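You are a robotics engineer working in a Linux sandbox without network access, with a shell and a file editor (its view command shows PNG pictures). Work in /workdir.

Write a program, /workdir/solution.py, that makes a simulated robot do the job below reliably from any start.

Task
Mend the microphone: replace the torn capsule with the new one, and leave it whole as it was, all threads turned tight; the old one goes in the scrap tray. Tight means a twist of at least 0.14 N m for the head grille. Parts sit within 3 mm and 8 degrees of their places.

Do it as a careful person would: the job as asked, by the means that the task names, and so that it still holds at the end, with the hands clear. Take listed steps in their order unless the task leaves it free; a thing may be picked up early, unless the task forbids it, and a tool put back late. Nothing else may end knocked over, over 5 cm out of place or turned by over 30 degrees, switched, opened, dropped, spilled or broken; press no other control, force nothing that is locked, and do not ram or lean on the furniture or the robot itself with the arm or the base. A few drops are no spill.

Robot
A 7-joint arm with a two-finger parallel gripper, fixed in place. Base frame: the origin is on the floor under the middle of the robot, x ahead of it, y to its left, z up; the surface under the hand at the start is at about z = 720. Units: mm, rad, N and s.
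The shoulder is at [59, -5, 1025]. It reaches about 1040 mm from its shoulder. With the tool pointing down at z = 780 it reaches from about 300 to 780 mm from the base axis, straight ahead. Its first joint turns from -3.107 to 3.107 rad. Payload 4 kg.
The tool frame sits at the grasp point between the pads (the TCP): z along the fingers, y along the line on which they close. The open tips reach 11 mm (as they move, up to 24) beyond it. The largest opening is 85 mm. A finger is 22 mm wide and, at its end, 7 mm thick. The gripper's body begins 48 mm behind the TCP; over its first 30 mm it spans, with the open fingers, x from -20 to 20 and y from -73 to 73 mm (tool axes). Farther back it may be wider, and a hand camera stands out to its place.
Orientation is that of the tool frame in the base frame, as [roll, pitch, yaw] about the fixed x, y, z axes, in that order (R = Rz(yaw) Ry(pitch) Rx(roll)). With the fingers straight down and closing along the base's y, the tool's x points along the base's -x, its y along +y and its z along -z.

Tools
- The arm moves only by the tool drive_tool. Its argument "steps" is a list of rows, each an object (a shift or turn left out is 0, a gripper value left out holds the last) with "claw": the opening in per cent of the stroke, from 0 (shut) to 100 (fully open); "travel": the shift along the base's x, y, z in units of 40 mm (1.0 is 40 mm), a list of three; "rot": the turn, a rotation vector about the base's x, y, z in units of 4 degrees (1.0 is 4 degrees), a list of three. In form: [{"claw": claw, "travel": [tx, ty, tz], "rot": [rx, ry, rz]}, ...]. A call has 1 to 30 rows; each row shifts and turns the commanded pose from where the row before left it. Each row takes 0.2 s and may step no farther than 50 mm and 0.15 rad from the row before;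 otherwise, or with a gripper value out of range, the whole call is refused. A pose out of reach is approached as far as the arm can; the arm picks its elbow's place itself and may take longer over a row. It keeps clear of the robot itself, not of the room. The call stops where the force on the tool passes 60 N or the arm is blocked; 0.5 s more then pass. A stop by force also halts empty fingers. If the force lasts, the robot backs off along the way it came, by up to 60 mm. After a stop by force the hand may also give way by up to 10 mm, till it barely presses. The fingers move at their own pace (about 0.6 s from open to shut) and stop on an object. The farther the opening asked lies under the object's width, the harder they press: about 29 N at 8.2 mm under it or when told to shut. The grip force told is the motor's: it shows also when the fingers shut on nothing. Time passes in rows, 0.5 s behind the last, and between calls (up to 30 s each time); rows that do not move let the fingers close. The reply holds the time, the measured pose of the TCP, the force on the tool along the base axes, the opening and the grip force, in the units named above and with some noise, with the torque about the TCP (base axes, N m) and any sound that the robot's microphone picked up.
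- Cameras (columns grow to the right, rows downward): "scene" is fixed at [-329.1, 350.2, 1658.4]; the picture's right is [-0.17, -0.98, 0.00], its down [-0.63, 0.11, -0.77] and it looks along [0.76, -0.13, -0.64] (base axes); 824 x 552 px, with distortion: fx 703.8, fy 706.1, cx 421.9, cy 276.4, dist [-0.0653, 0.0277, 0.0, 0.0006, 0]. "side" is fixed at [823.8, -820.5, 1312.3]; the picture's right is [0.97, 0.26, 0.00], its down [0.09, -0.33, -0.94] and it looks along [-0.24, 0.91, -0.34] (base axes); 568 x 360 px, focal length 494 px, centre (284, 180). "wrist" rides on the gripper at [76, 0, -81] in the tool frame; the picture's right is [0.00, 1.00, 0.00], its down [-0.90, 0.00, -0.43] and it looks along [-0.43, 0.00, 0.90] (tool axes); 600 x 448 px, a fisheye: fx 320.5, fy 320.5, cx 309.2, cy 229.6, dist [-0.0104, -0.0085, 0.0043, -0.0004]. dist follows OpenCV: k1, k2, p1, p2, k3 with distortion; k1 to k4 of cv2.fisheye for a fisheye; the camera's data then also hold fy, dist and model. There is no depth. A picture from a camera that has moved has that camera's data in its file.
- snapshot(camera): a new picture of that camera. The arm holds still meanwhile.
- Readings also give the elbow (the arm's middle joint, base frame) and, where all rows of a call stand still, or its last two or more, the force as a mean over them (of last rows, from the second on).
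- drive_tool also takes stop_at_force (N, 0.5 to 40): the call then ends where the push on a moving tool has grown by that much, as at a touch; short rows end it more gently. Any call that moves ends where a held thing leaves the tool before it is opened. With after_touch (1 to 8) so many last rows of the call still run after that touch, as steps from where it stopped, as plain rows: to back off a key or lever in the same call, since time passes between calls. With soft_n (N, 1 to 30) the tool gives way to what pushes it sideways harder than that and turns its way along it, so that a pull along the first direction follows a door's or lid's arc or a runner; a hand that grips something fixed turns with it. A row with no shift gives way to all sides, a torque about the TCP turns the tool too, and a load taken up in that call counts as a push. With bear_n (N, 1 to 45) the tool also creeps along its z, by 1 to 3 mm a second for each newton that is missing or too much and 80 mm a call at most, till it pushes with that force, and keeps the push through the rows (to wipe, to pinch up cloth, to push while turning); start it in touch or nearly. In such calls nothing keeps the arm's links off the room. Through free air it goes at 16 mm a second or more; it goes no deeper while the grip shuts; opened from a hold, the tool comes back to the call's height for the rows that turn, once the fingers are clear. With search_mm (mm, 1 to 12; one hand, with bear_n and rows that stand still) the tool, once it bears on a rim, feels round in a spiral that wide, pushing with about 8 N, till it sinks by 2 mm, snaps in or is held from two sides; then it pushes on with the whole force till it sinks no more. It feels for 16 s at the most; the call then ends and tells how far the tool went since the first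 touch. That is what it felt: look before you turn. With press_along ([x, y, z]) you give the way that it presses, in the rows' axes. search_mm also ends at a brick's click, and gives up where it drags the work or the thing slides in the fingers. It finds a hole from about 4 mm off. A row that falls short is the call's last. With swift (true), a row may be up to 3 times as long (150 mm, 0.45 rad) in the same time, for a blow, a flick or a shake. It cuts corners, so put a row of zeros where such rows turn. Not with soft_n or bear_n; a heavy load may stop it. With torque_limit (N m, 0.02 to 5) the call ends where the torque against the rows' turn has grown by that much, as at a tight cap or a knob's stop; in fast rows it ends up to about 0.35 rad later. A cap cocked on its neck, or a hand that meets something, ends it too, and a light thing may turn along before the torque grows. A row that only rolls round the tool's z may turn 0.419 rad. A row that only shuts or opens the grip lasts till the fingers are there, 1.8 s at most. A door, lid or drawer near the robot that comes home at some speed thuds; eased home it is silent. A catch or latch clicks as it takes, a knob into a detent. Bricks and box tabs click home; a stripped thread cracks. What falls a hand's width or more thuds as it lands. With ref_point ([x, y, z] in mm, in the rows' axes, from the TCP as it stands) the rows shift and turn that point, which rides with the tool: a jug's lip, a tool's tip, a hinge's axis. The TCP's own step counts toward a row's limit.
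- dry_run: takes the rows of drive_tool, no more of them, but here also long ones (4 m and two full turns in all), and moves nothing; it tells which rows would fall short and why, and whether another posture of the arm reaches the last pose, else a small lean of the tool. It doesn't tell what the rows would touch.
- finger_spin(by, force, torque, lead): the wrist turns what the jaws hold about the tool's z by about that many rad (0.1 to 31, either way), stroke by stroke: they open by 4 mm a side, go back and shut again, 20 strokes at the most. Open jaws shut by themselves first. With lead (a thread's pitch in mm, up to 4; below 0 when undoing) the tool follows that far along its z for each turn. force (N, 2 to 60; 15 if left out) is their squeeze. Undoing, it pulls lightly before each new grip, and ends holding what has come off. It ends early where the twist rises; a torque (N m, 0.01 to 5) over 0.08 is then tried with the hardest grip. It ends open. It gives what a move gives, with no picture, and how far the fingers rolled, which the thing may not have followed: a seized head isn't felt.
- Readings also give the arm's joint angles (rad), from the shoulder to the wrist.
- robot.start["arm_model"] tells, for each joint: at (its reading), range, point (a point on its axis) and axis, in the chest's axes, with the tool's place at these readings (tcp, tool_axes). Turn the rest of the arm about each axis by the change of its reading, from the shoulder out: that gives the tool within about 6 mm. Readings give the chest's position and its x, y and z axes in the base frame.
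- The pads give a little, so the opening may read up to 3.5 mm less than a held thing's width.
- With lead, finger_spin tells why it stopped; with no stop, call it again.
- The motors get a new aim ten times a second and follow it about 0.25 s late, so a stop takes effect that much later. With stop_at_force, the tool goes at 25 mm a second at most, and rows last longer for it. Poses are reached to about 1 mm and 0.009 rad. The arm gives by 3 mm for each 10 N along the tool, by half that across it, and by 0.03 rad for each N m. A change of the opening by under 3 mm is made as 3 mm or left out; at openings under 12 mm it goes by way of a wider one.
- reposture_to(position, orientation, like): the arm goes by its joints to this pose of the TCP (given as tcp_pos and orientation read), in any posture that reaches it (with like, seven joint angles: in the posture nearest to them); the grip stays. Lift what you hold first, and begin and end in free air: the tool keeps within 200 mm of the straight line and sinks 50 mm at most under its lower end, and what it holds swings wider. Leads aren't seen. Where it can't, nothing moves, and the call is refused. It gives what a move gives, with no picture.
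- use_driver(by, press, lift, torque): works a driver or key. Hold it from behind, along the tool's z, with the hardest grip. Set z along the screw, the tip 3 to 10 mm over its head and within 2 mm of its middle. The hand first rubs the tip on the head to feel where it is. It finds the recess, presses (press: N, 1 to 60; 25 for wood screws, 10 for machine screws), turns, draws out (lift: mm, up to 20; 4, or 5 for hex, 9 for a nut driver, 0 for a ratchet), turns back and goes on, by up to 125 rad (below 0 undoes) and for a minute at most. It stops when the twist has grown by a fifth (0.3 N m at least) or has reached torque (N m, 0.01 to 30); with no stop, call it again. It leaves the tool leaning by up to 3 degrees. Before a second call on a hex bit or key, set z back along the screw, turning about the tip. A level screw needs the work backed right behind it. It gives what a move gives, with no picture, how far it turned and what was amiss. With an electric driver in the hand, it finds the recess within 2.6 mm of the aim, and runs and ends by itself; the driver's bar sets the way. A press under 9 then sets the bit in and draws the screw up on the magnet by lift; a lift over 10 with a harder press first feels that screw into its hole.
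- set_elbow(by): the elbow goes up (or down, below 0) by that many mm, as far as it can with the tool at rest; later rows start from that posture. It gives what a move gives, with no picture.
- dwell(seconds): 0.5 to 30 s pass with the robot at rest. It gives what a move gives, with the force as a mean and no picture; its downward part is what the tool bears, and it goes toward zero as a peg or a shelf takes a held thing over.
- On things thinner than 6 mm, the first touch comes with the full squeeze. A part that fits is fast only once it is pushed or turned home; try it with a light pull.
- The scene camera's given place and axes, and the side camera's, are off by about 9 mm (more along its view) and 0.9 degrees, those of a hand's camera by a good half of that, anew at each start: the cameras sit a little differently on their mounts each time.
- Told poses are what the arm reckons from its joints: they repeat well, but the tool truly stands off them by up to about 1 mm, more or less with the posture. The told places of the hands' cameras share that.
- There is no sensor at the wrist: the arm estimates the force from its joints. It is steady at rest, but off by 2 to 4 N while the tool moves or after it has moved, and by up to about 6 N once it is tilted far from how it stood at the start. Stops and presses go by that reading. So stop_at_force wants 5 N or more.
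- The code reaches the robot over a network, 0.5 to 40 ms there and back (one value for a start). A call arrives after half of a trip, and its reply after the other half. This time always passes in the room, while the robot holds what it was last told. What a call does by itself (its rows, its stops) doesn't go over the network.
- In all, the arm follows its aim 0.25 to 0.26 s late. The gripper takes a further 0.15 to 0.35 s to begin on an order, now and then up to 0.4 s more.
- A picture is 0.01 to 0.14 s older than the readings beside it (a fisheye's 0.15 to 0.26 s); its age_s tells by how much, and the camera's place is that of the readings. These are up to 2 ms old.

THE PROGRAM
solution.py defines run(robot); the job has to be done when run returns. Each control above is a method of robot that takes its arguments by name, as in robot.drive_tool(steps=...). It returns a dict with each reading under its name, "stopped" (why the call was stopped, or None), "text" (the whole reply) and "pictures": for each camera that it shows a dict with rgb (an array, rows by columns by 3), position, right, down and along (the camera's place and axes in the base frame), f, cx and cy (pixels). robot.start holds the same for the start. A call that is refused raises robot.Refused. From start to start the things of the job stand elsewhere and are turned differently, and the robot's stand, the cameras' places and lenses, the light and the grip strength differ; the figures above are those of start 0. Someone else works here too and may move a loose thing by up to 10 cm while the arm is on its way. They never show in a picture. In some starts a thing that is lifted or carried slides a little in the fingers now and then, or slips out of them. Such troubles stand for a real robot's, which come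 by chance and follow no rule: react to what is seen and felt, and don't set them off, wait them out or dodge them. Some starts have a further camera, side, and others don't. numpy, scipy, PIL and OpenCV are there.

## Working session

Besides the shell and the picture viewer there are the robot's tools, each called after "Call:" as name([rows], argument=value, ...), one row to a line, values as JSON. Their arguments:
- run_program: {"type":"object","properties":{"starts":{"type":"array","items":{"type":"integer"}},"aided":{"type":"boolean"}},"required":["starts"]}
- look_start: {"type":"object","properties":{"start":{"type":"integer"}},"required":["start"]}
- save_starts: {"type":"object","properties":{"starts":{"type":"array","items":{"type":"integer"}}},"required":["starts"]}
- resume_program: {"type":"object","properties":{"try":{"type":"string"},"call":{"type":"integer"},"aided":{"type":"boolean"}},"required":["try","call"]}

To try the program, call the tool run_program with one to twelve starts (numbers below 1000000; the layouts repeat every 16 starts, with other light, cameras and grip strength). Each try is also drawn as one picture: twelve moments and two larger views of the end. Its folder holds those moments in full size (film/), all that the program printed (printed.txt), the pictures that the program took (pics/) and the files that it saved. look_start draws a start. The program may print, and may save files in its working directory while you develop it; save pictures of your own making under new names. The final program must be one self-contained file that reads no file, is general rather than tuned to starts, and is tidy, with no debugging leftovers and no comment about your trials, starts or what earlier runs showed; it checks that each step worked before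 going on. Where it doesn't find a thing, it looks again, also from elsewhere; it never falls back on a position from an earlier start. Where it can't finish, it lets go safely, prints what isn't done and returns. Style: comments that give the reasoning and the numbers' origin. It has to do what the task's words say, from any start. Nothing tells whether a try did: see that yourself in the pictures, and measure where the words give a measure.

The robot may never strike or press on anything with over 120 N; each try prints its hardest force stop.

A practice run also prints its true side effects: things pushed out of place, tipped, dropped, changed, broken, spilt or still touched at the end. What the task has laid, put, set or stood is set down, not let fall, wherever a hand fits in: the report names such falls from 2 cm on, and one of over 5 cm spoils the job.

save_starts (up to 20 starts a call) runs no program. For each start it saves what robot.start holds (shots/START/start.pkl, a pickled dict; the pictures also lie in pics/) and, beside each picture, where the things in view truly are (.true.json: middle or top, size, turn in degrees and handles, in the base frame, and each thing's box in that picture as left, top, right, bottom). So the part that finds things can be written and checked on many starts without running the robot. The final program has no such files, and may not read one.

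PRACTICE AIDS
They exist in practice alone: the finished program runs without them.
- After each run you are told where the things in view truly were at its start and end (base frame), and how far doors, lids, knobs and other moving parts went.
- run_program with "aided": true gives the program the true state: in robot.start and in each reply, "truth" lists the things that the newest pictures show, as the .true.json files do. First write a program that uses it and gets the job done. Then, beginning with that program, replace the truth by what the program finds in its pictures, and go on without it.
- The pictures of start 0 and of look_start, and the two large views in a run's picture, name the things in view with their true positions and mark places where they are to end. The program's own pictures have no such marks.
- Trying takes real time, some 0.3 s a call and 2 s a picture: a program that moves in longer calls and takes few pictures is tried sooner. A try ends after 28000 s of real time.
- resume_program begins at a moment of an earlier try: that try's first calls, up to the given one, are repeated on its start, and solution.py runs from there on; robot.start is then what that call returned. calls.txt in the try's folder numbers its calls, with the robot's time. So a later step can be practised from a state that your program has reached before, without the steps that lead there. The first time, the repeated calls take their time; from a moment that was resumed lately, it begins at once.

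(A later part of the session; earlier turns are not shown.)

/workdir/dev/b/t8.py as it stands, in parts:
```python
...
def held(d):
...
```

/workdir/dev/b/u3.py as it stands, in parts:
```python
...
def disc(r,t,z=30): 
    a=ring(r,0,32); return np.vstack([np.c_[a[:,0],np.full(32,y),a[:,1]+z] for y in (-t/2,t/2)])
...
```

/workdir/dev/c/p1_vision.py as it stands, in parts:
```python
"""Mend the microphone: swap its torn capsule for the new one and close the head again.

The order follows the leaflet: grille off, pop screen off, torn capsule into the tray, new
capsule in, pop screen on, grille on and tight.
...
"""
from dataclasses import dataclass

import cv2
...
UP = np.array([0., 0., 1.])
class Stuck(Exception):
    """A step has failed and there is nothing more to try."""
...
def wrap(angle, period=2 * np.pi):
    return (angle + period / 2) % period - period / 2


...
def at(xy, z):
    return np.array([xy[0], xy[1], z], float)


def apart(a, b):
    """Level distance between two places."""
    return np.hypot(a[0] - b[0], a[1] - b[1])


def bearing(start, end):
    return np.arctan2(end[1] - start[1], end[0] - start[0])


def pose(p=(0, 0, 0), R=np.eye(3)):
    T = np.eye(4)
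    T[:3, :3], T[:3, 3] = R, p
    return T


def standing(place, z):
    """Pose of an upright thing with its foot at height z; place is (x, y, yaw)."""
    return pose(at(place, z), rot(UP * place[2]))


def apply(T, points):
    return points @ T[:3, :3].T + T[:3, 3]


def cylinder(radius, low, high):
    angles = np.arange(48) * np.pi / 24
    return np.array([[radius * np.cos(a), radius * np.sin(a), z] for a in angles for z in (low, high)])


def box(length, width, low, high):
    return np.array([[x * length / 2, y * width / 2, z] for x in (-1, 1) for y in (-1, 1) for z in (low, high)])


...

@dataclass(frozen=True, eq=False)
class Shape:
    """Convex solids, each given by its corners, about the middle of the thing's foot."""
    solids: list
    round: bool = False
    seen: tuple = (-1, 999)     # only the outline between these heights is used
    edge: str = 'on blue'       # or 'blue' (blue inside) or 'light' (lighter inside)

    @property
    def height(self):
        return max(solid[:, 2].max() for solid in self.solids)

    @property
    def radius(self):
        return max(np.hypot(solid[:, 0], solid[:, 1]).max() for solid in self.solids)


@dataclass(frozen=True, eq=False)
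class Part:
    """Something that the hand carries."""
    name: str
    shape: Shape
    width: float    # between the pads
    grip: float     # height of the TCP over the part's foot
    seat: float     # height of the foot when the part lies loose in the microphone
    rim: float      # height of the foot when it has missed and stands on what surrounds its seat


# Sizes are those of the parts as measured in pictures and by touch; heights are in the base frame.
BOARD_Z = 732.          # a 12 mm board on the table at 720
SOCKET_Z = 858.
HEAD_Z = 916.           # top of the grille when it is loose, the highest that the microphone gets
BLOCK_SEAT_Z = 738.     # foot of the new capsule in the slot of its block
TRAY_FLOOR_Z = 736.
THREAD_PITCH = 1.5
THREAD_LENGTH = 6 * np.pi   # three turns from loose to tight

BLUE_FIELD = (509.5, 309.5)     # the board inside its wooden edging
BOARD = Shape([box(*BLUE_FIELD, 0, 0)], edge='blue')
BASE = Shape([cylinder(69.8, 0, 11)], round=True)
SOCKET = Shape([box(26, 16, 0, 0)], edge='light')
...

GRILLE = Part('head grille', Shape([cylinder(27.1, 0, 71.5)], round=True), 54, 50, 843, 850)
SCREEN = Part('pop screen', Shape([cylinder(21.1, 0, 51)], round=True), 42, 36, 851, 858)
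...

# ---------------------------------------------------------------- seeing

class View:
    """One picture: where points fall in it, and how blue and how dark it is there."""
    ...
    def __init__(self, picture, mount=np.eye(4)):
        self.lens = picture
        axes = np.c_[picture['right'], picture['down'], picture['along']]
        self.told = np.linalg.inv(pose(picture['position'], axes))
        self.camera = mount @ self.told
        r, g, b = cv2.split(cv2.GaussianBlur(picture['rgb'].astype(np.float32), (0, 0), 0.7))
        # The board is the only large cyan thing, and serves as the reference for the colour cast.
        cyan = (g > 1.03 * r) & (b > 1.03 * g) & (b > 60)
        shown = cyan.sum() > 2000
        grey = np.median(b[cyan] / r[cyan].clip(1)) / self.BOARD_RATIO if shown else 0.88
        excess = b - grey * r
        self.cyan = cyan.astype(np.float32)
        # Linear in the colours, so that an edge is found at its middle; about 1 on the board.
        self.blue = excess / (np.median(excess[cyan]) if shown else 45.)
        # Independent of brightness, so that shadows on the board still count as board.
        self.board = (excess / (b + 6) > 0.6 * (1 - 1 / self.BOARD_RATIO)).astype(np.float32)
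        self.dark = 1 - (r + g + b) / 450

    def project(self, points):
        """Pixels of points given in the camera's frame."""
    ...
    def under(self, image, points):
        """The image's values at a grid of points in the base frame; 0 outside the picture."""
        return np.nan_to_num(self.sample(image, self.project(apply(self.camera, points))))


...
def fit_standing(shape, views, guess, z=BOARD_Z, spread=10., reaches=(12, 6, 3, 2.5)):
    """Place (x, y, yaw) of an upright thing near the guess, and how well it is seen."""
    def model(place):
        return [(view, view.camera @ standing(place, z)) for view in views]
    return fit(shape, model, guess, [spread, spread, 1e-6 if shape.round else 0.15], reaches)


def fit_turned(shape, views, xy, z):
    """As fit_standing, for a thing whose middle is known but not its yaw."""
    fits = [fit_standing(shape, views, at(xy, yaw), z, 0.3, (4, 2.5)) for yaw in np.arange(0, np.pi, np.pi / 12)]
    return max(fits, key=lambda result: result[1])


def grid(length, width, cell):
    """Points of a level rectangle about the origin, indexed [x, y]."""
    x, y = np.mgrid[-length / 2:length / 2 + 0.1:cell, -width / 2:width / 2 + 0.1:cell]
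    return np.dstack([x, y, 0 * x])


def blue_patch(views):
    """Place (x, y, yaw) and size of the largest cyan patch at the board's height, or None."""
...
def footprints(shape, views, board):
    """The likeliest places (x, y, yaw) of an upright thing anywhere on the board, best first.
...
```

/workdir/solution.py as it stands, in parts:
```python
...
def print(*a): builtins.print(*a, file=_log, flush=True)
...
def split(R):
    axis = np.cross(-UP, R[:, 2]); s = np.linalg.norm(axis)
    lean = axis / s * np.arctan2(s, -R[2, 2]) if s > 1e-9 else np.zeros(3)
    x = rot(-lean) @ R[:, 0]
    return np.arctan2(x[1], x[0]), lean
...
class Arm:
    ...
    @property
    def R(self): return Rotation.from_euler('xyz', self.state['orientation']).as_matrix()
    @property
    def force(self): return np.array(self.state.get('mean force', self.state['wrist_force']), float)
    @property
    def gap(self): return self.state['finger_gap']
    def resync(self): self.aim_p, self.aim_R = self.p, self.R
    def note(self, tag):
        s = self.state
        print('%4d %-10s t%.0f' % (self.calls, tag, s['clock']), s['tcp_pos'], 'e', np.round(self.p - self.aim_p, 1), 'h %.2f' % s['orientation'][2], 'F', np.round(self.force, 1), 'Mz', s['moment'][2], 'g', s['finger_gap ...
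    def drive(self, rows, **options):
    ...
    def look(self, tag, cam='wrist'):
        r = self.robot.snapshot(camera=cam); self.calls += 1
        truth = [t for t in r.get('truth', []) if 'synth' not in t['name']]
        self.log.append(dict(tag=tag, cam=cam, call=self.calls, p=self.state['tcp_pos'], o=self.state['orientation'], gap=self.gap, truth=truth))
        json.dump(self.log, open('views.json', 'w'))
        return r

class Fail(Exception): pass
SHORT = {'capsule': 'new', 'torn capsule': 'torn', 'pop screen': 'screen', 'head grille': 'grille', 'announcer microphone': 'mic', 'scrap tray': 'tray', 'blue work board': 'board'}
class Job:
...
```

```bash
cd /workdir/dev/c && python - <<'E'
s=open('p1_vision.py').read()
a=s.index('@dataclass(frozen=True, eq=False)\nclass Part'); b=s.index('# ---------------------------------------------------------------- seeing')
s=s[:a]+'''@dataclass(frozen=True, eq=False)
class Part:
    """Something that the hand carries. seat, rim and over are heights in the base frame."""
    name: str
    shape: Shape
    width: float    # between the pads
    squeeze: float  # opening asked for to hold it
    grip: float     # height of the TCP over the part's foot
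    top: float      # its top when it is home in the microphone
    seat: float     # its foot when it lies loose in its place
    rim: float      # its foot when it has missed and stands on what surrounds its place
    over: float     # the top of what it passes over on the way there


# Sizes are those of the things as measured in pictures and by touch.
BOARD_Z = 732.          # a 12 mm board on the table at 720
SOCKET_Z = 858.6
BLOCK_SEAT_Z = 738.     # foot of the new capsule in the slot of its block
TRAY_FLOOR_Z = 736.
THREAD_PITCH = 1.5
THREAD_LENGTH = 6 * np.pi   # three turns from loose to tight

BLUE_FIELD = (509.5, 309.5)     # the board inside its wooden edging
BOARD = Shape([box(*BLUE_FIELD, 0, 0)], edge='blue')
BASE = Shape([cylinder(69.8, 0, 11)], round=True)
SOCKET = Shape([box(26, 16, 0, 0)], edge='light')
BLOCK = Shape([box(60.4, 39.8, 0, 14.8)])
TRAY = Shape([np.vstack([box(101.5, 101.5, 0, 0)] + [cylinder(10.5, 21, 21) + corner for corner in box(90, 90, 0, 0)])])

# A capsule is a disc on edge, on a saddle, on a tab that goes into a 13 x 6 slot.
DISC_Z = 30.
CAPSULE = Shape([cylinder(15.8, -5.1, 5.1)[:, [0, 2, 1]] + UP * DISC_Z, box(17.8, 10.2, 8, 18), box(11.8, 4, 0, 8)])

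# 9 mm under the width gives the full squeeze; the light pop screen gets about half of that.
# Capsules are held by the rim, so that nothing touches the diaphragm.
GRILLE = Part('head grille', Shape([cylinder(27.1, 0, 71.5)], round=True), 54, 45, 50, 911, 843, 850, 903)
SCREEN = Part('pop screen', Shape([cylinder(20.85, 0, 51)], round=True), 42, 38, 36, 903, 851, SOCKET_Z, 896)
TORN = Part('torn capsule', CAPSULE, 32, 22, 39, 896, 850.5, SOCKET_Z, SOCKET_Z)
NEW = Part('new capsule', CAPSULE, 32, 22, 39, 896, 852, SOCKET_Z, SOCKET_Z)


'''+s[b:]
s=s.replace("from dataclasses import dataclass\n","from dataclasses import dataclass, replace\n")
s=s.replace("        self.dark = 1 - (r + g + b) / 450\n","        self.dark = 1 - (r + g + b) / 450\n        self.green = g / (r + g + b + 1)\n")
s=s.replace('''    fits = [fit_standing(shape, views, at(xy, yaw), z, 0.3, (4, 2.5)) for yaw in np.arange(0, np.pi, np.pi / 12)]
    return max(fits, key=lambda result: result[1])
''','''    fits = [fit_standing(shape, views, at(xy, yaw), z, 0.3, (4, 2.5)) for yaw in np.arange(0, np.pi, np.pi / 12)]
    return fit_standing(shape, views, max(fits, key=lambda result: result[1])[0], z, 1., (3, 2.5))
''')
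open('p1_vision.py','w').write(s)
E
cat > p2_arm.py <<'E'


# ---------------------------------------------------------------- moving

SHOULDER = np.array([60., 0., 1025.])
WRIST_BACK = 310.       # from the TCP to the wrist, after the arm's model
WRIST_REACH = 722.      # upper arm and forearm add up to 735; the elbow stays a little bent
TIPS = 24.              # how far the shut fingertips reach beyond the TCP
CRUISE = 970.           # TCP height at which the hand and the longest part clear the microphone


def azimuth(p):
    return bearing(SHOULDER, p)


def down(heading, lean=(0, 0, 0)):
    """Fingers down, the camera's side toward heading, then tipped by the rotation vector lean."""
    return rot(lean) @ rot(UP * heading) @ np.diag([1., -1., -1.])


def heading_and_lean(R):
    axis = np.cross(-UP, R[:, 2])
    lean = axis / (np.linalg.norm(axis) + 1e-12) * np.arctan2(np.linalg.norm(axis), -R[2, 2])
    x = rot(-lean) @ R[:, 0]
    return np.arctan2(x[1], x[0]), lean


def within_reach(p, R, axis=None):
    """R, leaned outward just enough for the wrist to reach; about the given axis if there is one."""
    outward = np.array([np.sin(azimuth(p)), -np.cos(azimuth(p)), 0.])
    axis = outward if axis is None else axis * np.sign(axis @ outward)
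    for angle in np.arange(0, 0.7, 0.01):
        leaned = rot(axis * angle) @ R
        if np.linalg.norm(p - WRIST_BACK * leaned[:, 2] - SHOULDER) <= WRIST_REACH:
            return leaned
    raise Stuck('the place is out of reach')


class Arm:
    """Moves in terms of poses, and watches over what the fingers hold."""

    def __init__(self, robot):
        self.robot = robot
        self.empty_gap = None   # while a part is held: the opening that means it is gone
        self.take_reading(robot.start, aim_there=True)

    def take_reading(self, reading, aim_there):
        self.p = np.array(reading['tcp_pos'], float)
        self.R = Rotation.from_euler('xyz', reading['orientation']).as_matrix()
        self.gap = reading['finger_gap']
        if aim_there:
            self.aim_p, self.aim_R = self.p, self.R

    @property
    def tool(self):
        return pose(self.p, self.R)

    @property
    def heading(self):
        return heading_and_lean(self.R)[0]

    def drive(self, rows, **options):
        """Run the rows; False if they were stopped."""
        reading = self.robot.drive_tool(steps=rows, **options)
        self.take_reading(reading, aim_there=reading['stopped'])
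        if self.empty_gap is not None and self.gap < self.empty_gap:
            self.empty_gap = None
            raise Slipped
        return not reading['stopped']

    def try_move(self, p, R=None, step=30., turn=0.14, **options):
        """Go straight to a pose in rows of step mm and turn rad; False if stopped on the way.

        Faster turns than 0.14 rad a row would make the arm swing its elbow down.
        """
        p0, (h0, lean0) = self.aim_p, heading_and_lean(self.aim_R)
        h1, lean1 = heading_and_lean(self.aim_R if R is None else R)
        # The last joint's angle is heading less azimuth: never turn through its end stop.
        h0, h1 = azimuth(p0) + wrap(h0 - azimuth(p0)), azimuth(p) + wrap(h1 - azimuth(p))
        count = max(1, np.linalg.norm(p - p0) / step, np.hypot(h1 - h0, np.linalg.norm(lean1 - lean0)) / turn)
        shares = np.r_[np.linspace(0, 1, int(np.ceil(count)) + 1), 1, 1]    # two rows to settle
        way = [(p0 + (p - p0) * t, down(h0 + (h1 - h0) * t, lean0 + (lean1 - lean0) * t)) for t in shares]
        rows = [dict(travel=((b[0] - a[0]) / 40).tolist(),
                     rot=(Rotation.from_matrix(b[1] @ a[1].T).as_rotvec(degrees=True) / 4).tolist())
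                for a, b in zip(way, way[1:])]
        for first in range(0, len(rows), 30):
            self.aim_p, self.aim_R = way[min(first + 30, len(rows))]
            if not self.drive(rows[first:first + 30], **options):
                return False
        return True

    def move(self, p, R=None, **options):
        if not self.try_move(p, R, **options):
            raise Stuck('the hand met something on its way')

    def rise(self, z, step=30.):
        p = at(self.aim_p, max(z, self.aim_p[2]))
        self.move(p, within_reach(p, self.aim_R), step=step)

    def trim(self, tolerance=0.4):
        """Poses are reached to about 1 mm; drive out what is left."""
        p, R = self.aim_p, self.aim_R
        for _ in range(4):
            if apart(self.p, p) < tolerance and Rotation.from_matrix(self.R @ R.T).magnitude() < 0.01:
                break
            self.aim_p, self.aim_R = self.p, self.R
            self.move(p, R)
        self.aim_p, self.aim_R = (p, R) if self.aim_p is p else (self.aim_p, self.aim_R)

    def sink(self, z):
        """Go down to z, ready to stop at anything in the way; False if there was something."""
        return self.try_move(at(self.aim_p, z), step=5, stop_at_force=9)

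    def touch(self, z):
        """Go down till something is touched, at about z; the last stretch at 10 mm a second."""
        return not (self.sink(min(z + 8, self.aim_p[2]))
                    and self.try_move(at(self.aim_p, z - 10), step=2, stop_at_force=7))

    def travel(self, p, R):
        """Go to a pose over the board, by way of the cruising height unless it is next door."""
        R = within_reach(p, R)
        turn = Rotation.from_matrix(R @ self.aim_R.T).magnitude()
        if apart(p, self.aim_p) > 15 or turn > 0.3:
            self.rise(CRUISE)
            above = at(p, max(p[2], CRUISE))
            self.move(above, within_reach(above, R))
        self.move(p, R, step=15)

    def repost(self, p, heading):
        """Go to a pose with the elbow up and the forearm untwisted."""
        like = [azimuth(p), 0.6, 0., 1.3, 0., 1.3, wrap(heading - azimuth(p))]
        angles = Rotation.from_matrix(within_reach(p, down(heading))).as_euler('xyz')
        reading = self.robot.reposture_to(position=p.tolist(), orientation=angles.tolist(), like=[float(q) for q in like])
        self.take_reading(reading, aim_there=True)

    def jaws(self, opening):
        self.empty_gap = None
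        self.drive([dict(claw=min(opening / 0.85, 100.))] * 4)

    def grasp(self, part):
        """Shut on the part, and make sure that it is the part that stopped the fingers."""
        self.jaws(part.squeeze)
        if abs(self.gap - part.width) > 2.5:
            raise Slipped
        self.empty_gap = part.squeeze + 1.5
E
cat > p3_job.py <<'E'


# ---------------------------------------------------------------- the job

WELL_SEEN = 0.45    # share of an outline that is found where the thing is; elsewhere it stays under 0.35
TWIST = 2.          # a stroke runs from -2 to 2 rad of the last joint
TRIES = 5

# The hand from above, as circles: x and y in the tool's frame, radius, height over the TCP.
HAND = [(0, 40, 16, -20), (0, -40, 16, -20), (0, 52, 24, 15), (0, -52, 24, 15), (0, 0, 50, 60), (76, 0, 40, 50)]

# Where to aim, in mm along and across the hand's heading, when a part does not go in at once.
SEARCH = [(0, 0), (0, 0), (0.9, 0), (-0.9, 0), (0, 0.7), (0, -0.7), (1.8, 0), (-1.8, 0)]


def beside(xy, heading, along, across=0.):
    return np.array(xy[:2]) + rot(UP * heading)[:2, :2] @ [along, across]


class Job:
    def __init__(self, robot):
        self.robot, self.arm = robot, Arm(robot)
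        self.mount = np.eye(4)  # correction of the hand camera's told pose
        self.place = {}         # shape -> (x, y, yaw) of what stands on the board
        self.spot = {}          # part -> where it was parked
        self.top = {}           # part -> TCP height when the fingertips felt it home in the microphone
        self.undone = 0.        # how far the grille has been turned back
        self.socket_yaw = 0.
        self.hold = None        # pose of the held part in the tool's frame
        self.held = None

    # ------------------------------------------------------------ finding things

    def look(self):
        return View(self.robot.snapshot(camera='wrist')['pictures']['wrist'], self.mount)

    def look_round(self, xy):
        """Four pictures from high above a place; the fingers hide something else in each."""
        twists = np.linspace(TWIST, -TWIST, 4) * np.sign(wrap(self.arm.heading - azimuth(self.arm.p)))
        views = []
        for twist in twists:
            self.arm.travel(at(xy, 1000), down(azimuth(xy) + twist))    # the leaflet's top is at 985
            views.append(self.look())
        return views

    def board_in_sight(self):
        """Rough place of the board, from the first pictures or else from looking about."""
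        patch = blue_patch([View(picture) for picture in self.robot.start['pictures'].values()])
        for direction in (0, 0.7, -0.7, 1.3, -1.3):
            if patch is not None:
                break
            self.arm.repost(at(beside(SHOULDER, direction, 480), 1120), direction + np.pi / 2)
            scene = View(self.robot.snapshot(camera='scene')['pictures']['scene'])
            patch = blue_patch([self.look(), scene])
        if patch is None:
            raise Stuck('the blue board is not to be seen')
        return patch[0]

    def survey(self):
        """Measure the board and with it the camera's mount, then find what stands on the board."""
        def model(numbers):
            shifted = pose(numbers[:3], rot(numbers[3:6]))
            return [(view, shifted @ view.told @ standing(numbers[6:], BOARD_Z)) for view in views]

        board = self.board_in_sight()
        self.arm.repost(at(beside(board, azimuth(board), -60), 1060), azimuth(board) + TWIST)
        for _ in range(3):
            views = self.look_round(board)
            board = (blue_patch(views) or [board])[0]
            # The mount is told to be off by about 5 mm and half a degree.
            numbers, seen = fit(BOARD, model, np.r_[np.zeros(6), board],
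                                [5, 5, 5, 0.01, 0.01, 0.01, 10, 10, 0.03], (20, 12, 6, 3, 2.5))
            if seen > WELL_SEEN:
                break
        else:
            raise Stuck('the edge of the board is not to be seen')
        self.mount, self.board = pose(numbers[:3], rot(numbers[3:6])), numbers[6:]
        for view in views:
            view.camera = self.mount @ view.told
        for shape, name in (BASE, 'microphone'), (TRAY, 'scrap tray'), (BLOCK, 'block with the new capsule'):
            if not (self.spot_in(shape, views) or self.search(shape)):
                raise Stuck(f'the {name} is not to be seen')

    def spot_in(self, shape, views):
        """Find a thing anywhere on the board in these pictures, and note its place."""
        fits = [fit_standing(shape, views, guess) for guess in footprints(shape, views, self.board)]
        place, seen = max(fits, key=lambda result: result[1])
        if seen > WELL_SEEN:
            self.place[shape] = place
        return seen > WELL_SEEN

    def search(self, shape):
        """Look for a thing from above its last place, the board's middle and either end."""
        stands = [self.place[shape]] if shape in self.place else []
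        stands += [beside(self.board, self.board[2], along) for along in (0, 130, -130)]
        for xy in stands:
            views = self.look_round(xy)
            if self.spot_in(shape, views) or any(self.spot_in(shape, [view]) for view in views):
                return True
        return False

    def hover(self, shape, z, heading, aside=(0, 0)):
        """Stand over a thing, and follow it till a picture from there shows it in its place.

        Someone may move it while the arm is on its way. heading() may depend on its place.
        """
        for _ in range(TRIES):
            expected = self.place[shape]
            self.arm.travel(at(beside(expected, heading(), *aside), z), down(heading()))
            view = self.look()
            place, seen = fit_standing(shape, [view], expected)
            if seen > WELL_SEEN:
                self.place[shape] = place
                if apart(place, expected) < 8:
                    return view
            elif not self.search(shape):
                break
        raise Stuck('a thing is no longer to be seen on the board')

    def find_socket(self, view):
        """Note how the socket is turned; returns its place, or None if it isn't seen well."""
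        place, seen = fit_turned(SOCKET, [view], self.place[BASE], SOCKET_Z)
        if seen < 0.35 or apart(place, self.place[BASE]) > 2.5:     # a capsule in it hides nearly half
            return None
        self.socket_yaw = place[2]
        return place

    # ------------------------------------------------------------ room for the hand

    def obstacles(self, besides=None):
        """What stands on the board, as (place, radius, top); the block counts with its capsule."""
        things = [(place, shape.radius, BOARD_Z + (52 if shape is BLOCK else shape.height))
                  for shape, place in self.place.items() if shape is not besides]
        return things + [(self.place[BASE], GRILLE.shape.radius, GRILLE.seat + GRILLE.shape.height)]

    def clear_heading(self, xy, z, besides):
        """The heading with 25 mm of room round the hand, or the most there is, and the least twist."""
        def worth(heading):
            room = [apart(beside(xy, heading, x, y), place) - r - radius
                    for x, y, r, above in HAND for place, radius, top in self.obstacles(besides) if z + above < top]
            return min(room + [25]) - abs(heading - azimuth(xy))
        return max(azimuth(xy) + np.linspace(-TWIST, TWIST, 17), key=worth)

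    def free_spot(self, part):
        """A place near the microphone with room for the hand, on the robot's side of the board."""
        def worth(xy):
            room = [apart(xy, place) - radius - (115 if top > 900 else 85) for place, radius, top in self.obstacles(part.shape)]
            return min(room + [0]) - 0.05 * apart(xy, self.place[BASE]) - 0.02 * apart(xy, SHOULDER)
        spots = apply(standing(self.board, 0), grid(*np.subtract(BLUE_FIELD, 120), 10))
        return max(spots.reshape(-1, 3)[:, :2], key=worth)

    def head_heading(self, part):
        """How the hand stands over the microphone with this part.

        For a capsule the fingers close along the socket. With a round part the camera, which
        looks back under the hand, is to have the vacant parking place behind the part's foot.
        """
        middle = self.place[BASE]
        if not part.shape.round:
            return azimuth(middle) + wrap(self.socket_yaw + np.pi / 2 - azimuth(middle), np.pi)
        spot = self.spot[part] if part in self.spot else self.free_spot(part)
        return azimuth(middle) + np.clip(wrap(bearing(spot, middle) - azimuth(middle)), -TWIST, TWIST)

    # ------------------------------------------------------------ picking up and putting down

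    def grip(self, part, xy, foot, heading):
        """From just above, take the part that stands at xy with its foot at that height."""
        arm, p = self.arm, at(xy, foot + part.grip)
        arm.jaws(part.width + 20)
        # Leaning about the closing line leaves the pads square to the part.
        R = within_reach(p + UP * 25, down(heading), down(heading)[:, 1])
        arm.move(at(p, arm.aim_p[2]), within_reach(at(p, arm.aim_p[2]), R))
        if not arm.try_move(p + UP * 25, R, step=5, stop_at_force=9):
            raise Slipped
        arm.trim()
        if not arm.sink(p[2]):
            raise Slipped
        arm.grasp(part)
        self.note_hold(part, xy, foot)

    def note_hold(self, part, xy, foot):
        """The pads turn a part square to themselves, so its own x is the closing line."""
        self.held = part
        self.hold = np.linalg.inv(self.arm.tool) @ standing(at(xy, self.arm.heading - np.pi / 2), foot)

    def holding_at(self, xy, foot, heading):
        """Position and orientation of the tool that stand the held part upright there."""
        T = standing(at(xy, heading - np.pi / 2), foot) @ np.linalg.inv(self.hold)
        return T[:3, 3], T[:3, :3]

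    @property
    def foot(self):
        return (self.arm.tool @ self.hold)[2, 3]

    def measure_hold(self, view):
        """See how the part has slid in the fingers, by its lower end against the blue.

        A capsule also rolls between the pads, about the axis of its disc. How far a part has
        slid along the fingers can't be seen well; fit_on feels that.
        """
        part, tool = self.held, view.camera @ self.arm.tool

        def slid(numbers):
            rolled = pose(UP * DISC_Z, rot([0, numbers[2], 0])) @ pose(-UP * DISC_Z)
            return pose(at(numbers, 0)) @ self.hold @ rolled

        lower_end = replace(part.shape, seen=(-1, 13 if part.shape.round else 24))
        numbers, seen = fit(lower_end, lambda numbers: [(view, tool @ slid(numbers))],
                            [0, 0, 0], [3, 1.5, 1e-6 if part.shape.round else 0.1])
        if seen > WELL_SEEN:
            self.hold = slid(numbers)
        return seen > WELL_SEEN

    def lift(self, clear):
        """Draw the held part straight up, slowly until its foot is clear of the given height."""
        arm = self.arm
        arm.move(arm.aim_p + UP * (clear + 6 - self.foot), step=4)
        arm.rise(CRUISE, step=20)

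    def release(self):
        self.arm.jaws(self.held.width + 20)
        self.held = None

    def set_down(self, xy, floor, heading):
        """Stand the held part on a surface; False if it met something higher and is still held."""
        arm = self.arm
        arm.travel(*self.holding_at(xy, floor + 90, heading))   # no thing but the microphone is that high
        if not arm.touch(arm.p[2] + floor - self.foot) or abs(self.foot - floor) > 6:
            return False
        self.release()
        return True

    def park(self, part):
        """Stand a round part on the board, and see that it stays standing."""
        for _ in range(3):
            spot = self.spot[part] = self.free_spot(part)
            heading = self.clear_heading(spot, BOARD_Z + part.grip, part.shape)
            if self.set_down(spot, BOARD_Z, heading):
                self.place[part.shape] = at(spot, 0)
                self.hover_parked(part)
                return
            views = self.look_round(self.board)
            for shape in list(self.place):
                self.spot_in(shape, views)
        raise Stuck(f'there is no room for the {part.name}')

    def hover_parked(self, part):
        def heading():
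            return self.clear_heading(self.place[part.shape], BOARD_Z + part.grip, part.shape)
        self.hover(part.shape, BOARD_Z + part.shape.height + 50, heading)
        return heading()

    def pick_parked(self, part):
        heading = self.hover_parked(part)
        self.grip(part, self.place[part.shape], BOARD_Z, heading)
        del self.place[part.shape]
        self.lift(BOARD_Z)

    def pick_from_head(self, part):
        self.hover(BASE, CRUISE - 20, lambda: self.head_heading(part))
        self.grip(part, self.place[BASE], part.seat, self.head_heading(part))
        self.lift(part.over)

    def carry(self, part, pick, put):
        """Pick a part up and put it somewhere; if it slips, find it and start over."""
        for _ in range(TRIES):
            try:
                if part.shape in self.place:
                    self.pick_parked(part)
                else:
                    pick(part)
                return put(part)
            except Slipped:
                self.held = None
                self.arm.jaws(85)
                self.arm.rise(CRUISE)
                # If it isn't on the board, it has dropped back to where it was lifted from.
                if part.shape.round:
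                    self.spot_in(part.shape, self.look_round(self.board))
        raise Stuck(f'the {part.name} does not stay in the fingers')

    # ------------------------------------------------------------ work on the microphone

    def feel_top(self, part):
        """Rest the shut fingertips on top of the part in the microphone; returns the TCP's height."""
        arm = self.arm
        arm.rise(CRUISE - 10)
        arm.jaws(85)
        self.hover(BASE, CRUISE - 10, lambda: self.head_heading(part))
        arm.jaws(0)
        arm.move(at(self.place[BASE], part.top + TIPS + 20), down(self.head_heading(part)))
        arm.trim(0.7)
        if not arm.touch(part.top + TIPS + 2) or abs(arm.p[2] - TIPS - part.top) > 8:
            raise Stuck(f'the {part.name} is not on the microphone')
        return arm.p[2]

    def note_top(self, part):
        """Remember how high a part sits, to tell later whether it is home again."""
        self.top[part] = self.feel_top(part)
        self.arm.rise(CRUISE - 20)
        self.arm.jaws(85)

    def press_home(self, part, force):
        """Push a fit home with the fingertips. It has 1.4 mm to go, so half of that tells."""
        for push in force, force + 6, None:
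            home = self.feel_top(part) < self.top[part] + 0.7
            if home or push is None:
                break
            self.arm.drive([{}] * 20, bear_n=push)
            self.arm.aim_p = self.arm.p
        self.arm.rise(CRUISE)
        self.arm.jaws(85)
        if not home:
            raise Stuck(f'the {part.name} does not go home')

    def look_past(self, part):
        """One picture of both the held part and its place; returns that place and the heading.

        Errors of the camera's mount then cancel. The hand stands back, so that the camera is
        nearly over the microphone and the board lies behind the part's foot.
        """
        for aside in (-45, 0), (-45, 30), (-45, -30), (-70, 0), (-25, 0):
            view = self.hover(BASE, part.over + 16 + part.grip, lambda: self.head_heading(part), aside)
            place = self.place[BASE] if part.shape.round else self.find_socket(view)
            if place is not None and self.measure_hold(view):
                return place, self.head_heading(part)
        raise Stuck(f'the {part.name} or its place is not to be seen')

    def lower_into(self, part, aside):
        """Lower the held part at its place, or a little beside it; returns the foot's height."""
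        arm = self.arm
        place, heading = self.look_past(part)
        xy = beside(place, heading, *aside)
        p, R = self.holding_at(xy, part.over + 12, heading)
        arm.move(p, within_reach(p, R), step=10)
        arm.trim(0.7)
        p, R = self.holding_at(xy, part.rim + 5, heading)
        if arm.try_move(p, R, step=5, stop_at_force=9):
            arm.trim()
            arm.touch(p[2] + part.seat - part.rim - 5)
        return self.foot

    def fit_on(self, part):
        """Put the held part in its place on the microphone and let go; False if it won't go in."""
        # A capsule let go on top of the socket would fall off. So it first touches the frame
        # beside the slot on purpose: then a drop into the slot can't be mistaken.
        trial = [] if part.shape.round else [(0, 9.5)]
        for aside in trial + SEARCH:
            foot = self.lower_into(part, aside)
            if aside not in trial and foot < (part.seat + part.rim) / 2:
                self.release()
                return True
            if abs(foot - part.rim) < 5:    # standing on the rim shows how far it has slid along the fingers
                self.hold = self.hold @ pose(UP * (part.rim - foot))
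            self.arm.move(at(self.arm.aim_p, part.over + 16 + part.grip), step=8)
        return False

    def put_on(self, part):
        if self.fit_on(part):
            return
        if not part.shape.round:
            raise Stuck(f'the {part.name} does not go in')
        self.park(part)     # and start again with a fresh grip
        raise Slipped

    def stroke(self, z, way, **options):
        """Take the grille anew and turn it, following the thread; way is 1 to undo, -1 to do up.

        Returns the angle turned, and whether the stroke ran to its end.
        """
        arm, xy = self.arm, self.place[BASE]
        start = azimuth(xy) - way * TWIST
        arm.jaws(GRILLE.width + 14)
        arm.move(at(xy, z), down(start))
        arm.trim(0.5)
        arm.grasp(GRILLE)
        ran = arm.try_move(at(xy, z + way * TWIST / np.pi * THREAD_PITCH), down(start + 2 * way * TWIST), **options)
        return TWIST + way * wrap(arm.heading - azimuth(xy)), ran

    def unscrew(self, part):
        """Turn the grille back till a light pull lifts it, and lift it off."""
        arm = self.arm
        self.hover(BASE, CRUISE - 20, lambda: azimuth(self.place[BASE]) - TWIST)
        tight = part.seat - THREAD_PITCH * THREAD_LENGTH / (2 * np.pi)

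        def foot():
            return min(tight + THREAD_PITCH * self.undone / (2 * np.pi), part.seat)

        self.grip(part, self.place[BASE], foot(), azimuth(self.place[BASE]) - TWIST)
        while self.undone < 3 * THREAD_LENGTH:
            self.undone += self.stroke(foot() + part.grip, 1)[0]
            if self.undone > THREAD_LENGTH + 1:     # the fingers roll a little in each stroke
                self.note_hold(part, self.place[BASE], part.seat)
                if arm.try_move(arm.aim_p + UP * 12, step=3, stop_at_force=7):
                    return self.lift(part.over)
        self.release()
        raise Stuck('the grille does not come off its thread')

    def screw_tight(self):
        """Turn the grille down to the end of its thread; True if it met the twist there.

        The job asks for 0.14 N m. The arm's estimate wanders by 0.15, so the turn ends at 0.5,
        which is still half of what would turn the microphone on the board.
        """
        turned, z = 0., GRILLE.seat + GRILLE.grip - 1
        while turned < 2 * THREAD_LENGTH:
            near_end = turned + 2 * TWIST > THREAD_LENGTH - 1
            sunk = THREAD_PITCH * min(turned, THREAD_LENGTH) / (2 * np.pi)
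            angle, ran = self.stroke(z - sunk, -1, turn=0.05 if near_end else 0.14, torque_limit=0.5)
            turned += angle
            if not ran and angle < 0.5:     # stopped again right after a fresh grip
                break
        self.arm.jaws(GRILLE.width + 20)
        return turned < 2 * THREAD_LENGTH

    # ------------------------------------------------------------ the steps

    def remove_grille(self):
        self.note_top(GRILLE)
        self.carry(GRILLE, self.unscrew, self.park)

    def remove_screen(self):
        self.note_top(SCREEN)
        self.carry(SCREEN, self.pick_from_head, self.park)

    def scrap_capsule(self):
        # The socket's near edge shows under the capsule from any side.
        for twist in 0, 1, -1, 2:
            if self.find_socket(self.hover(BASE, CRUISE - 35, lambda: azimuth(self.place[BASE]) + twist)) is not None:
                break
        else:
            raise Stuck('the socket is not to be seen')
        self.note_top(TORN)
        self.top[NEW] = self.top[TORN]
        self.carry(TORN, self.pick_from_head, self.put_in_tray)

    def put_in_tray(self, part):
        def heading():
            return self.clear_heading(self.place[TRAY], TRAY_FLOOR_Z + part.grip, TRAY)

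        # From 60 mm back the camera is over the tray and sees all of it.
        self.hover(TRAY, 900, heading, (-60, 0))
        if not self.set_down(self.place[TRAY], TRAY_FLOOR_Z, heading()):
            raise Stuck('something is in the way in the tray')
        view = self.hover(TRAY, 900, heading, (-60, 0))
        tint = view.under(view.green, apply(standing(self.place[TRAY], TRAY_FLOOR_Z + 6), grid(90, 90, 1)))
        if (np.abs(tint - np.median(tint)) > 0.07).sum() < 150:    # mm2; the capsule shows 300 or more
            raise Stuck('the torn capsule is not to be seen in the tray')

    def pick_new(self, part):
        def heading():
            # Of the two ways round, the one that needs the smaller turn to the socket.
            over_socket = self.head_heading(part)
            return over_socket + wrap(self.place[BLOCK][2] + np.pi / 2 - over_socket, np.pi)

        self.hover(BLOCK, BLOCK_SEAT_Z + part.grip + 55, heading)
        self.grip(part, self.place[BLOCK], BLOCK_SEAT_Z, heading())
        self.lift(BOARD_Z + BLOCK.height)

    def fit_capsule(self):
        self.carry(NEW, self.pick_new, self.put_on)
        self.press_home(NEW, 28)    # it takes about 21 N

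    def refit_screen(self):
        self.carry(SCREEN, self.pick_from_head, self.put_on)
        self.press_home(SCREEN, 18)     # it takes about 11 N

    def refit_grille(self):
        for _ in range(3):
            self.carry(GRILLE, self.unscrew, self.put_on)
            tight = self.screw_tight()
            if tight and self.feel_top(GRILLE) < self.top[GRILLE] + THREAD_PITCH / 2:
                return
            self.undone = 0.    # it has not run down its thread: off with it, and on again
            self.arm.rise(CRUISE)
        raise Stuck('the grille does not go down tight')

    def stand_clear(self):
        """Put down whatever is still held, and take the open hand up and away."""
        arm = self.arm
        if self.held is not None and arm.empty_gap is not None:
            spot = self.free_spot(self.held)
            self.set_down(spot, BOARD_Z, self.clear_heading(spot, BOARD_Z + self.held.grip, None))
        if arm.gap > 5:
            arm.jaws(85)
        arm.rise(1020)
        arm.jaws(85)


def run(robot):
    job = Job(robot)
    steps = [('find the things on the board', job.survey),
             ('unscrew the head grille', job.remove_grille),
             ('take off the pop screen', job.remove_screen),
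             ('put the torn capsule in the scrap tray', job.scrap_capsule),
             ('fit the new capsule', job.fit_capsule),
             ('put the pop screen back', job.refit_screen),
             ('screw the head grille on tight', job.refit_grille)]
    troubles = (Stuck, Slipped, robot.Refused)
    try:
        while steps:
            steps[0][1]()
            steps.pop(0)
        print('The microphone is mended.')
    except troubles as trouble:
        print(f'Stopped: {trouble}. Not done: ' + '; '.join(name for name, _ in steps) + '.')
    try:
        job.stand_clear()
    except troubles as trouble:
        print(f'The hand could not stand clear: {trouble}.')
E
cat > debug.py <<'E'


# ======== practice-only logging
import json as _json, sys as _sys, traceback as _tb
_log = open('log.txt', 'w')
def _p(*a): print(*a, file=_log, flush=True)
np.set_printoptions(precision=2, suppress=True, linewidth=220)
_SHORT = {'capsule': 'new', 'torn capsule': 'torn', 'pop screen': 'screen', 'head grille': 'grille', 'announcer microphone': 'mic', 'scrap tray': 'tray'}
def _where():
    f = _sys._getframe(2); names = []
    while f:
        if isinstance(f.f_locals.get('self'), (Job, Arm)) and f.f_code.co_name not in ('drive', 'try_move', 'move', 'w', 'look'): names.append(f.f_code.co_name)
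        f = f.f_back
    return '<'.join(names[:3])
class _Proxy:
    def __init__(s, robot): s.r = robot; s.start = robot.start; s.Refused = robot.Refused; s.n = 0; s.views = []; s.last = robot.start
    def __getattr__(s, name):
        def call(**kw):
            w = _where(); r = getattr(s.r, name)(**kw); s.n += 1
            if name == 'snapshot':
                tr = [t for t in r.get('truth', []) if t['name'] in _SHORT and 'centre' in t]
                s.views.append(dict(tag=w, cam=kw['camera'], call=s.n, p=s.last['tcp_pos'], o=s.last['orientation'], gap=s.last['finger_gap'], truth=tr))
                _json.dump(s.views, open('views.json', 'w'))
                _p('%4d pic%d %s' % (s.n, len(s.views) - 1, w), *['%s%s/%d/%d' % (_SHORT[t['name']], [int(c) for c in t['centre']], t['yaw'], t['tilt']) for t in tr])
            else:
                s.last = r; o = {k: v for k, v in kw.items() if k not in ('steps', 'position', 'orientation', 'like')}
                _p('%4d t%.0f %s' % (s.n, r['clock'], w), r['tcp_pos'], 'h%.2f' % r['orientation'][2], 'F', np.round(r.get('mean force', r['wrist_force']), 1), 'Mz', r['moment'][2], 'g', r['finger_gap'], 'q3 %.2f' % r['joint angles'][2], o or '', 'STOP ' + r['stopped'][8:60] if r['stopped'] else '', [l[:100] for l in r['text'].split('\n') if 'sound' in l or 'short' in l] or '')
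            return r
        return call
def _trace(cls, name, show):
    f = getattr(cls, name) if cls else globals()[name]
    def w(*a, **k):
        try: r = f(*a, **k)
        except (Stuck, Slipped) as e: _p('   !', name, repr(e)); raise
        _p('   >', name, show(a, r)); return r
    setattr(cls, name, w) if cls else globals().__setitem__(name, w)
_NAMES = {id(BOARD): 'board', id(BASE): 'base', id(TRAY): 'tray', id(BLOCK): 'block', id(SOCKET): 'socket', id(GRILLE.shape): 'grille', id(SCREEN.shape): 'screen'}
_fit = fit
def fit(shape, model, guess, spread, reaches=(12, 6, 3, 2.5)):
    r = _fit(shape, model, guess, spread, reaches)
    if reaches != (4, 2.5): _p('   fit', _NAMES.get(id(shape), 'held'), r[0], '%.2f' % r[1])
    return r
_trace(Job, 'lower_into', lambda a, r: '%s %s foot %.1f hold %s' % (a[1].name, a[2], r, a[0].hold[:3, 3]))
_trace(Job, 'feel_top', lambda a, r: '%s %.1f ref %s' % (a[1].name, r, a[0].top.get(a[1])))
_trace(Job, 'stroke', lambda a, r: '%.2f %s' % r)
_trace(Job, 'search', lambda a, r: r)
_trace(Job, 'lift', lambda a, r: '')
_trace(Job, 'grip', lambda a, r: '%s hold %s' % (a[1].name, a[0].hold[:3, 3]))
_trace(Job, 'free_spot', lambda a, r: (r - a[0].board[:2]) @ rot(UP * a[0].board[2])[:2, :2])
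_run = run
def run(robot):
    try: _run(_Proxy(robot))
    except Exception: _p(_tb.format_exc()); raise
E
cat > build.sh <<'E'
#!/bin/bash
cd /workdir/dev/c
cat p1_vision.py p2_arm.py p3_job.py "$@" > /workdir/solution.py && python -m py_compile /workdir/solution.py && wc -l /workdir/solution.py
E
chmod +x build.sh; ./build.sh debug.py
```

```text
1036 /workdir/solution.py
```

Call:
run_program(starts=[2], aided=true)

```text
start 2: the program ran to its end; ended at 636 s after 341 calls; force stops 0; side effects: none; picture: runs/026_start2/film.png
truly, at the start (base frame, mm): capsule middle [794.0, 73.0, 761.0], turned -45.0 degrees; head grille middle [709.0, 200.0, 875.0], turned -45.0 degrees; scrap tray top [610.0, 363.0, 736.0], turned -45.0 degrees
truly, at the end (base frame, mm): capsule middle [710.0, 201.0, 873.0], turned -46.0 degrees; head grille middle [710.0, 201.0, 875.0], turned -113.0 degrees; torn capsule middle [610.0, 362.0, 759.0], turned -57.0 degrees; scrap tray top [611.0, 363.0, 736.0], turned -45.0 degrees; announcer microphone middle [710.0, 201.0, 795.0], turned -46.0 degrees; blue work board middle [688.0, 179.0, 733.0], turned -45.0 degrees; microphone leaflet middle [950.0, 311.0, 853.0], turned -45.0 degrees; scrap tray middle [611.0, 363.0, 743.0], turned -45.0 degrees
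The microphone is mended.
```

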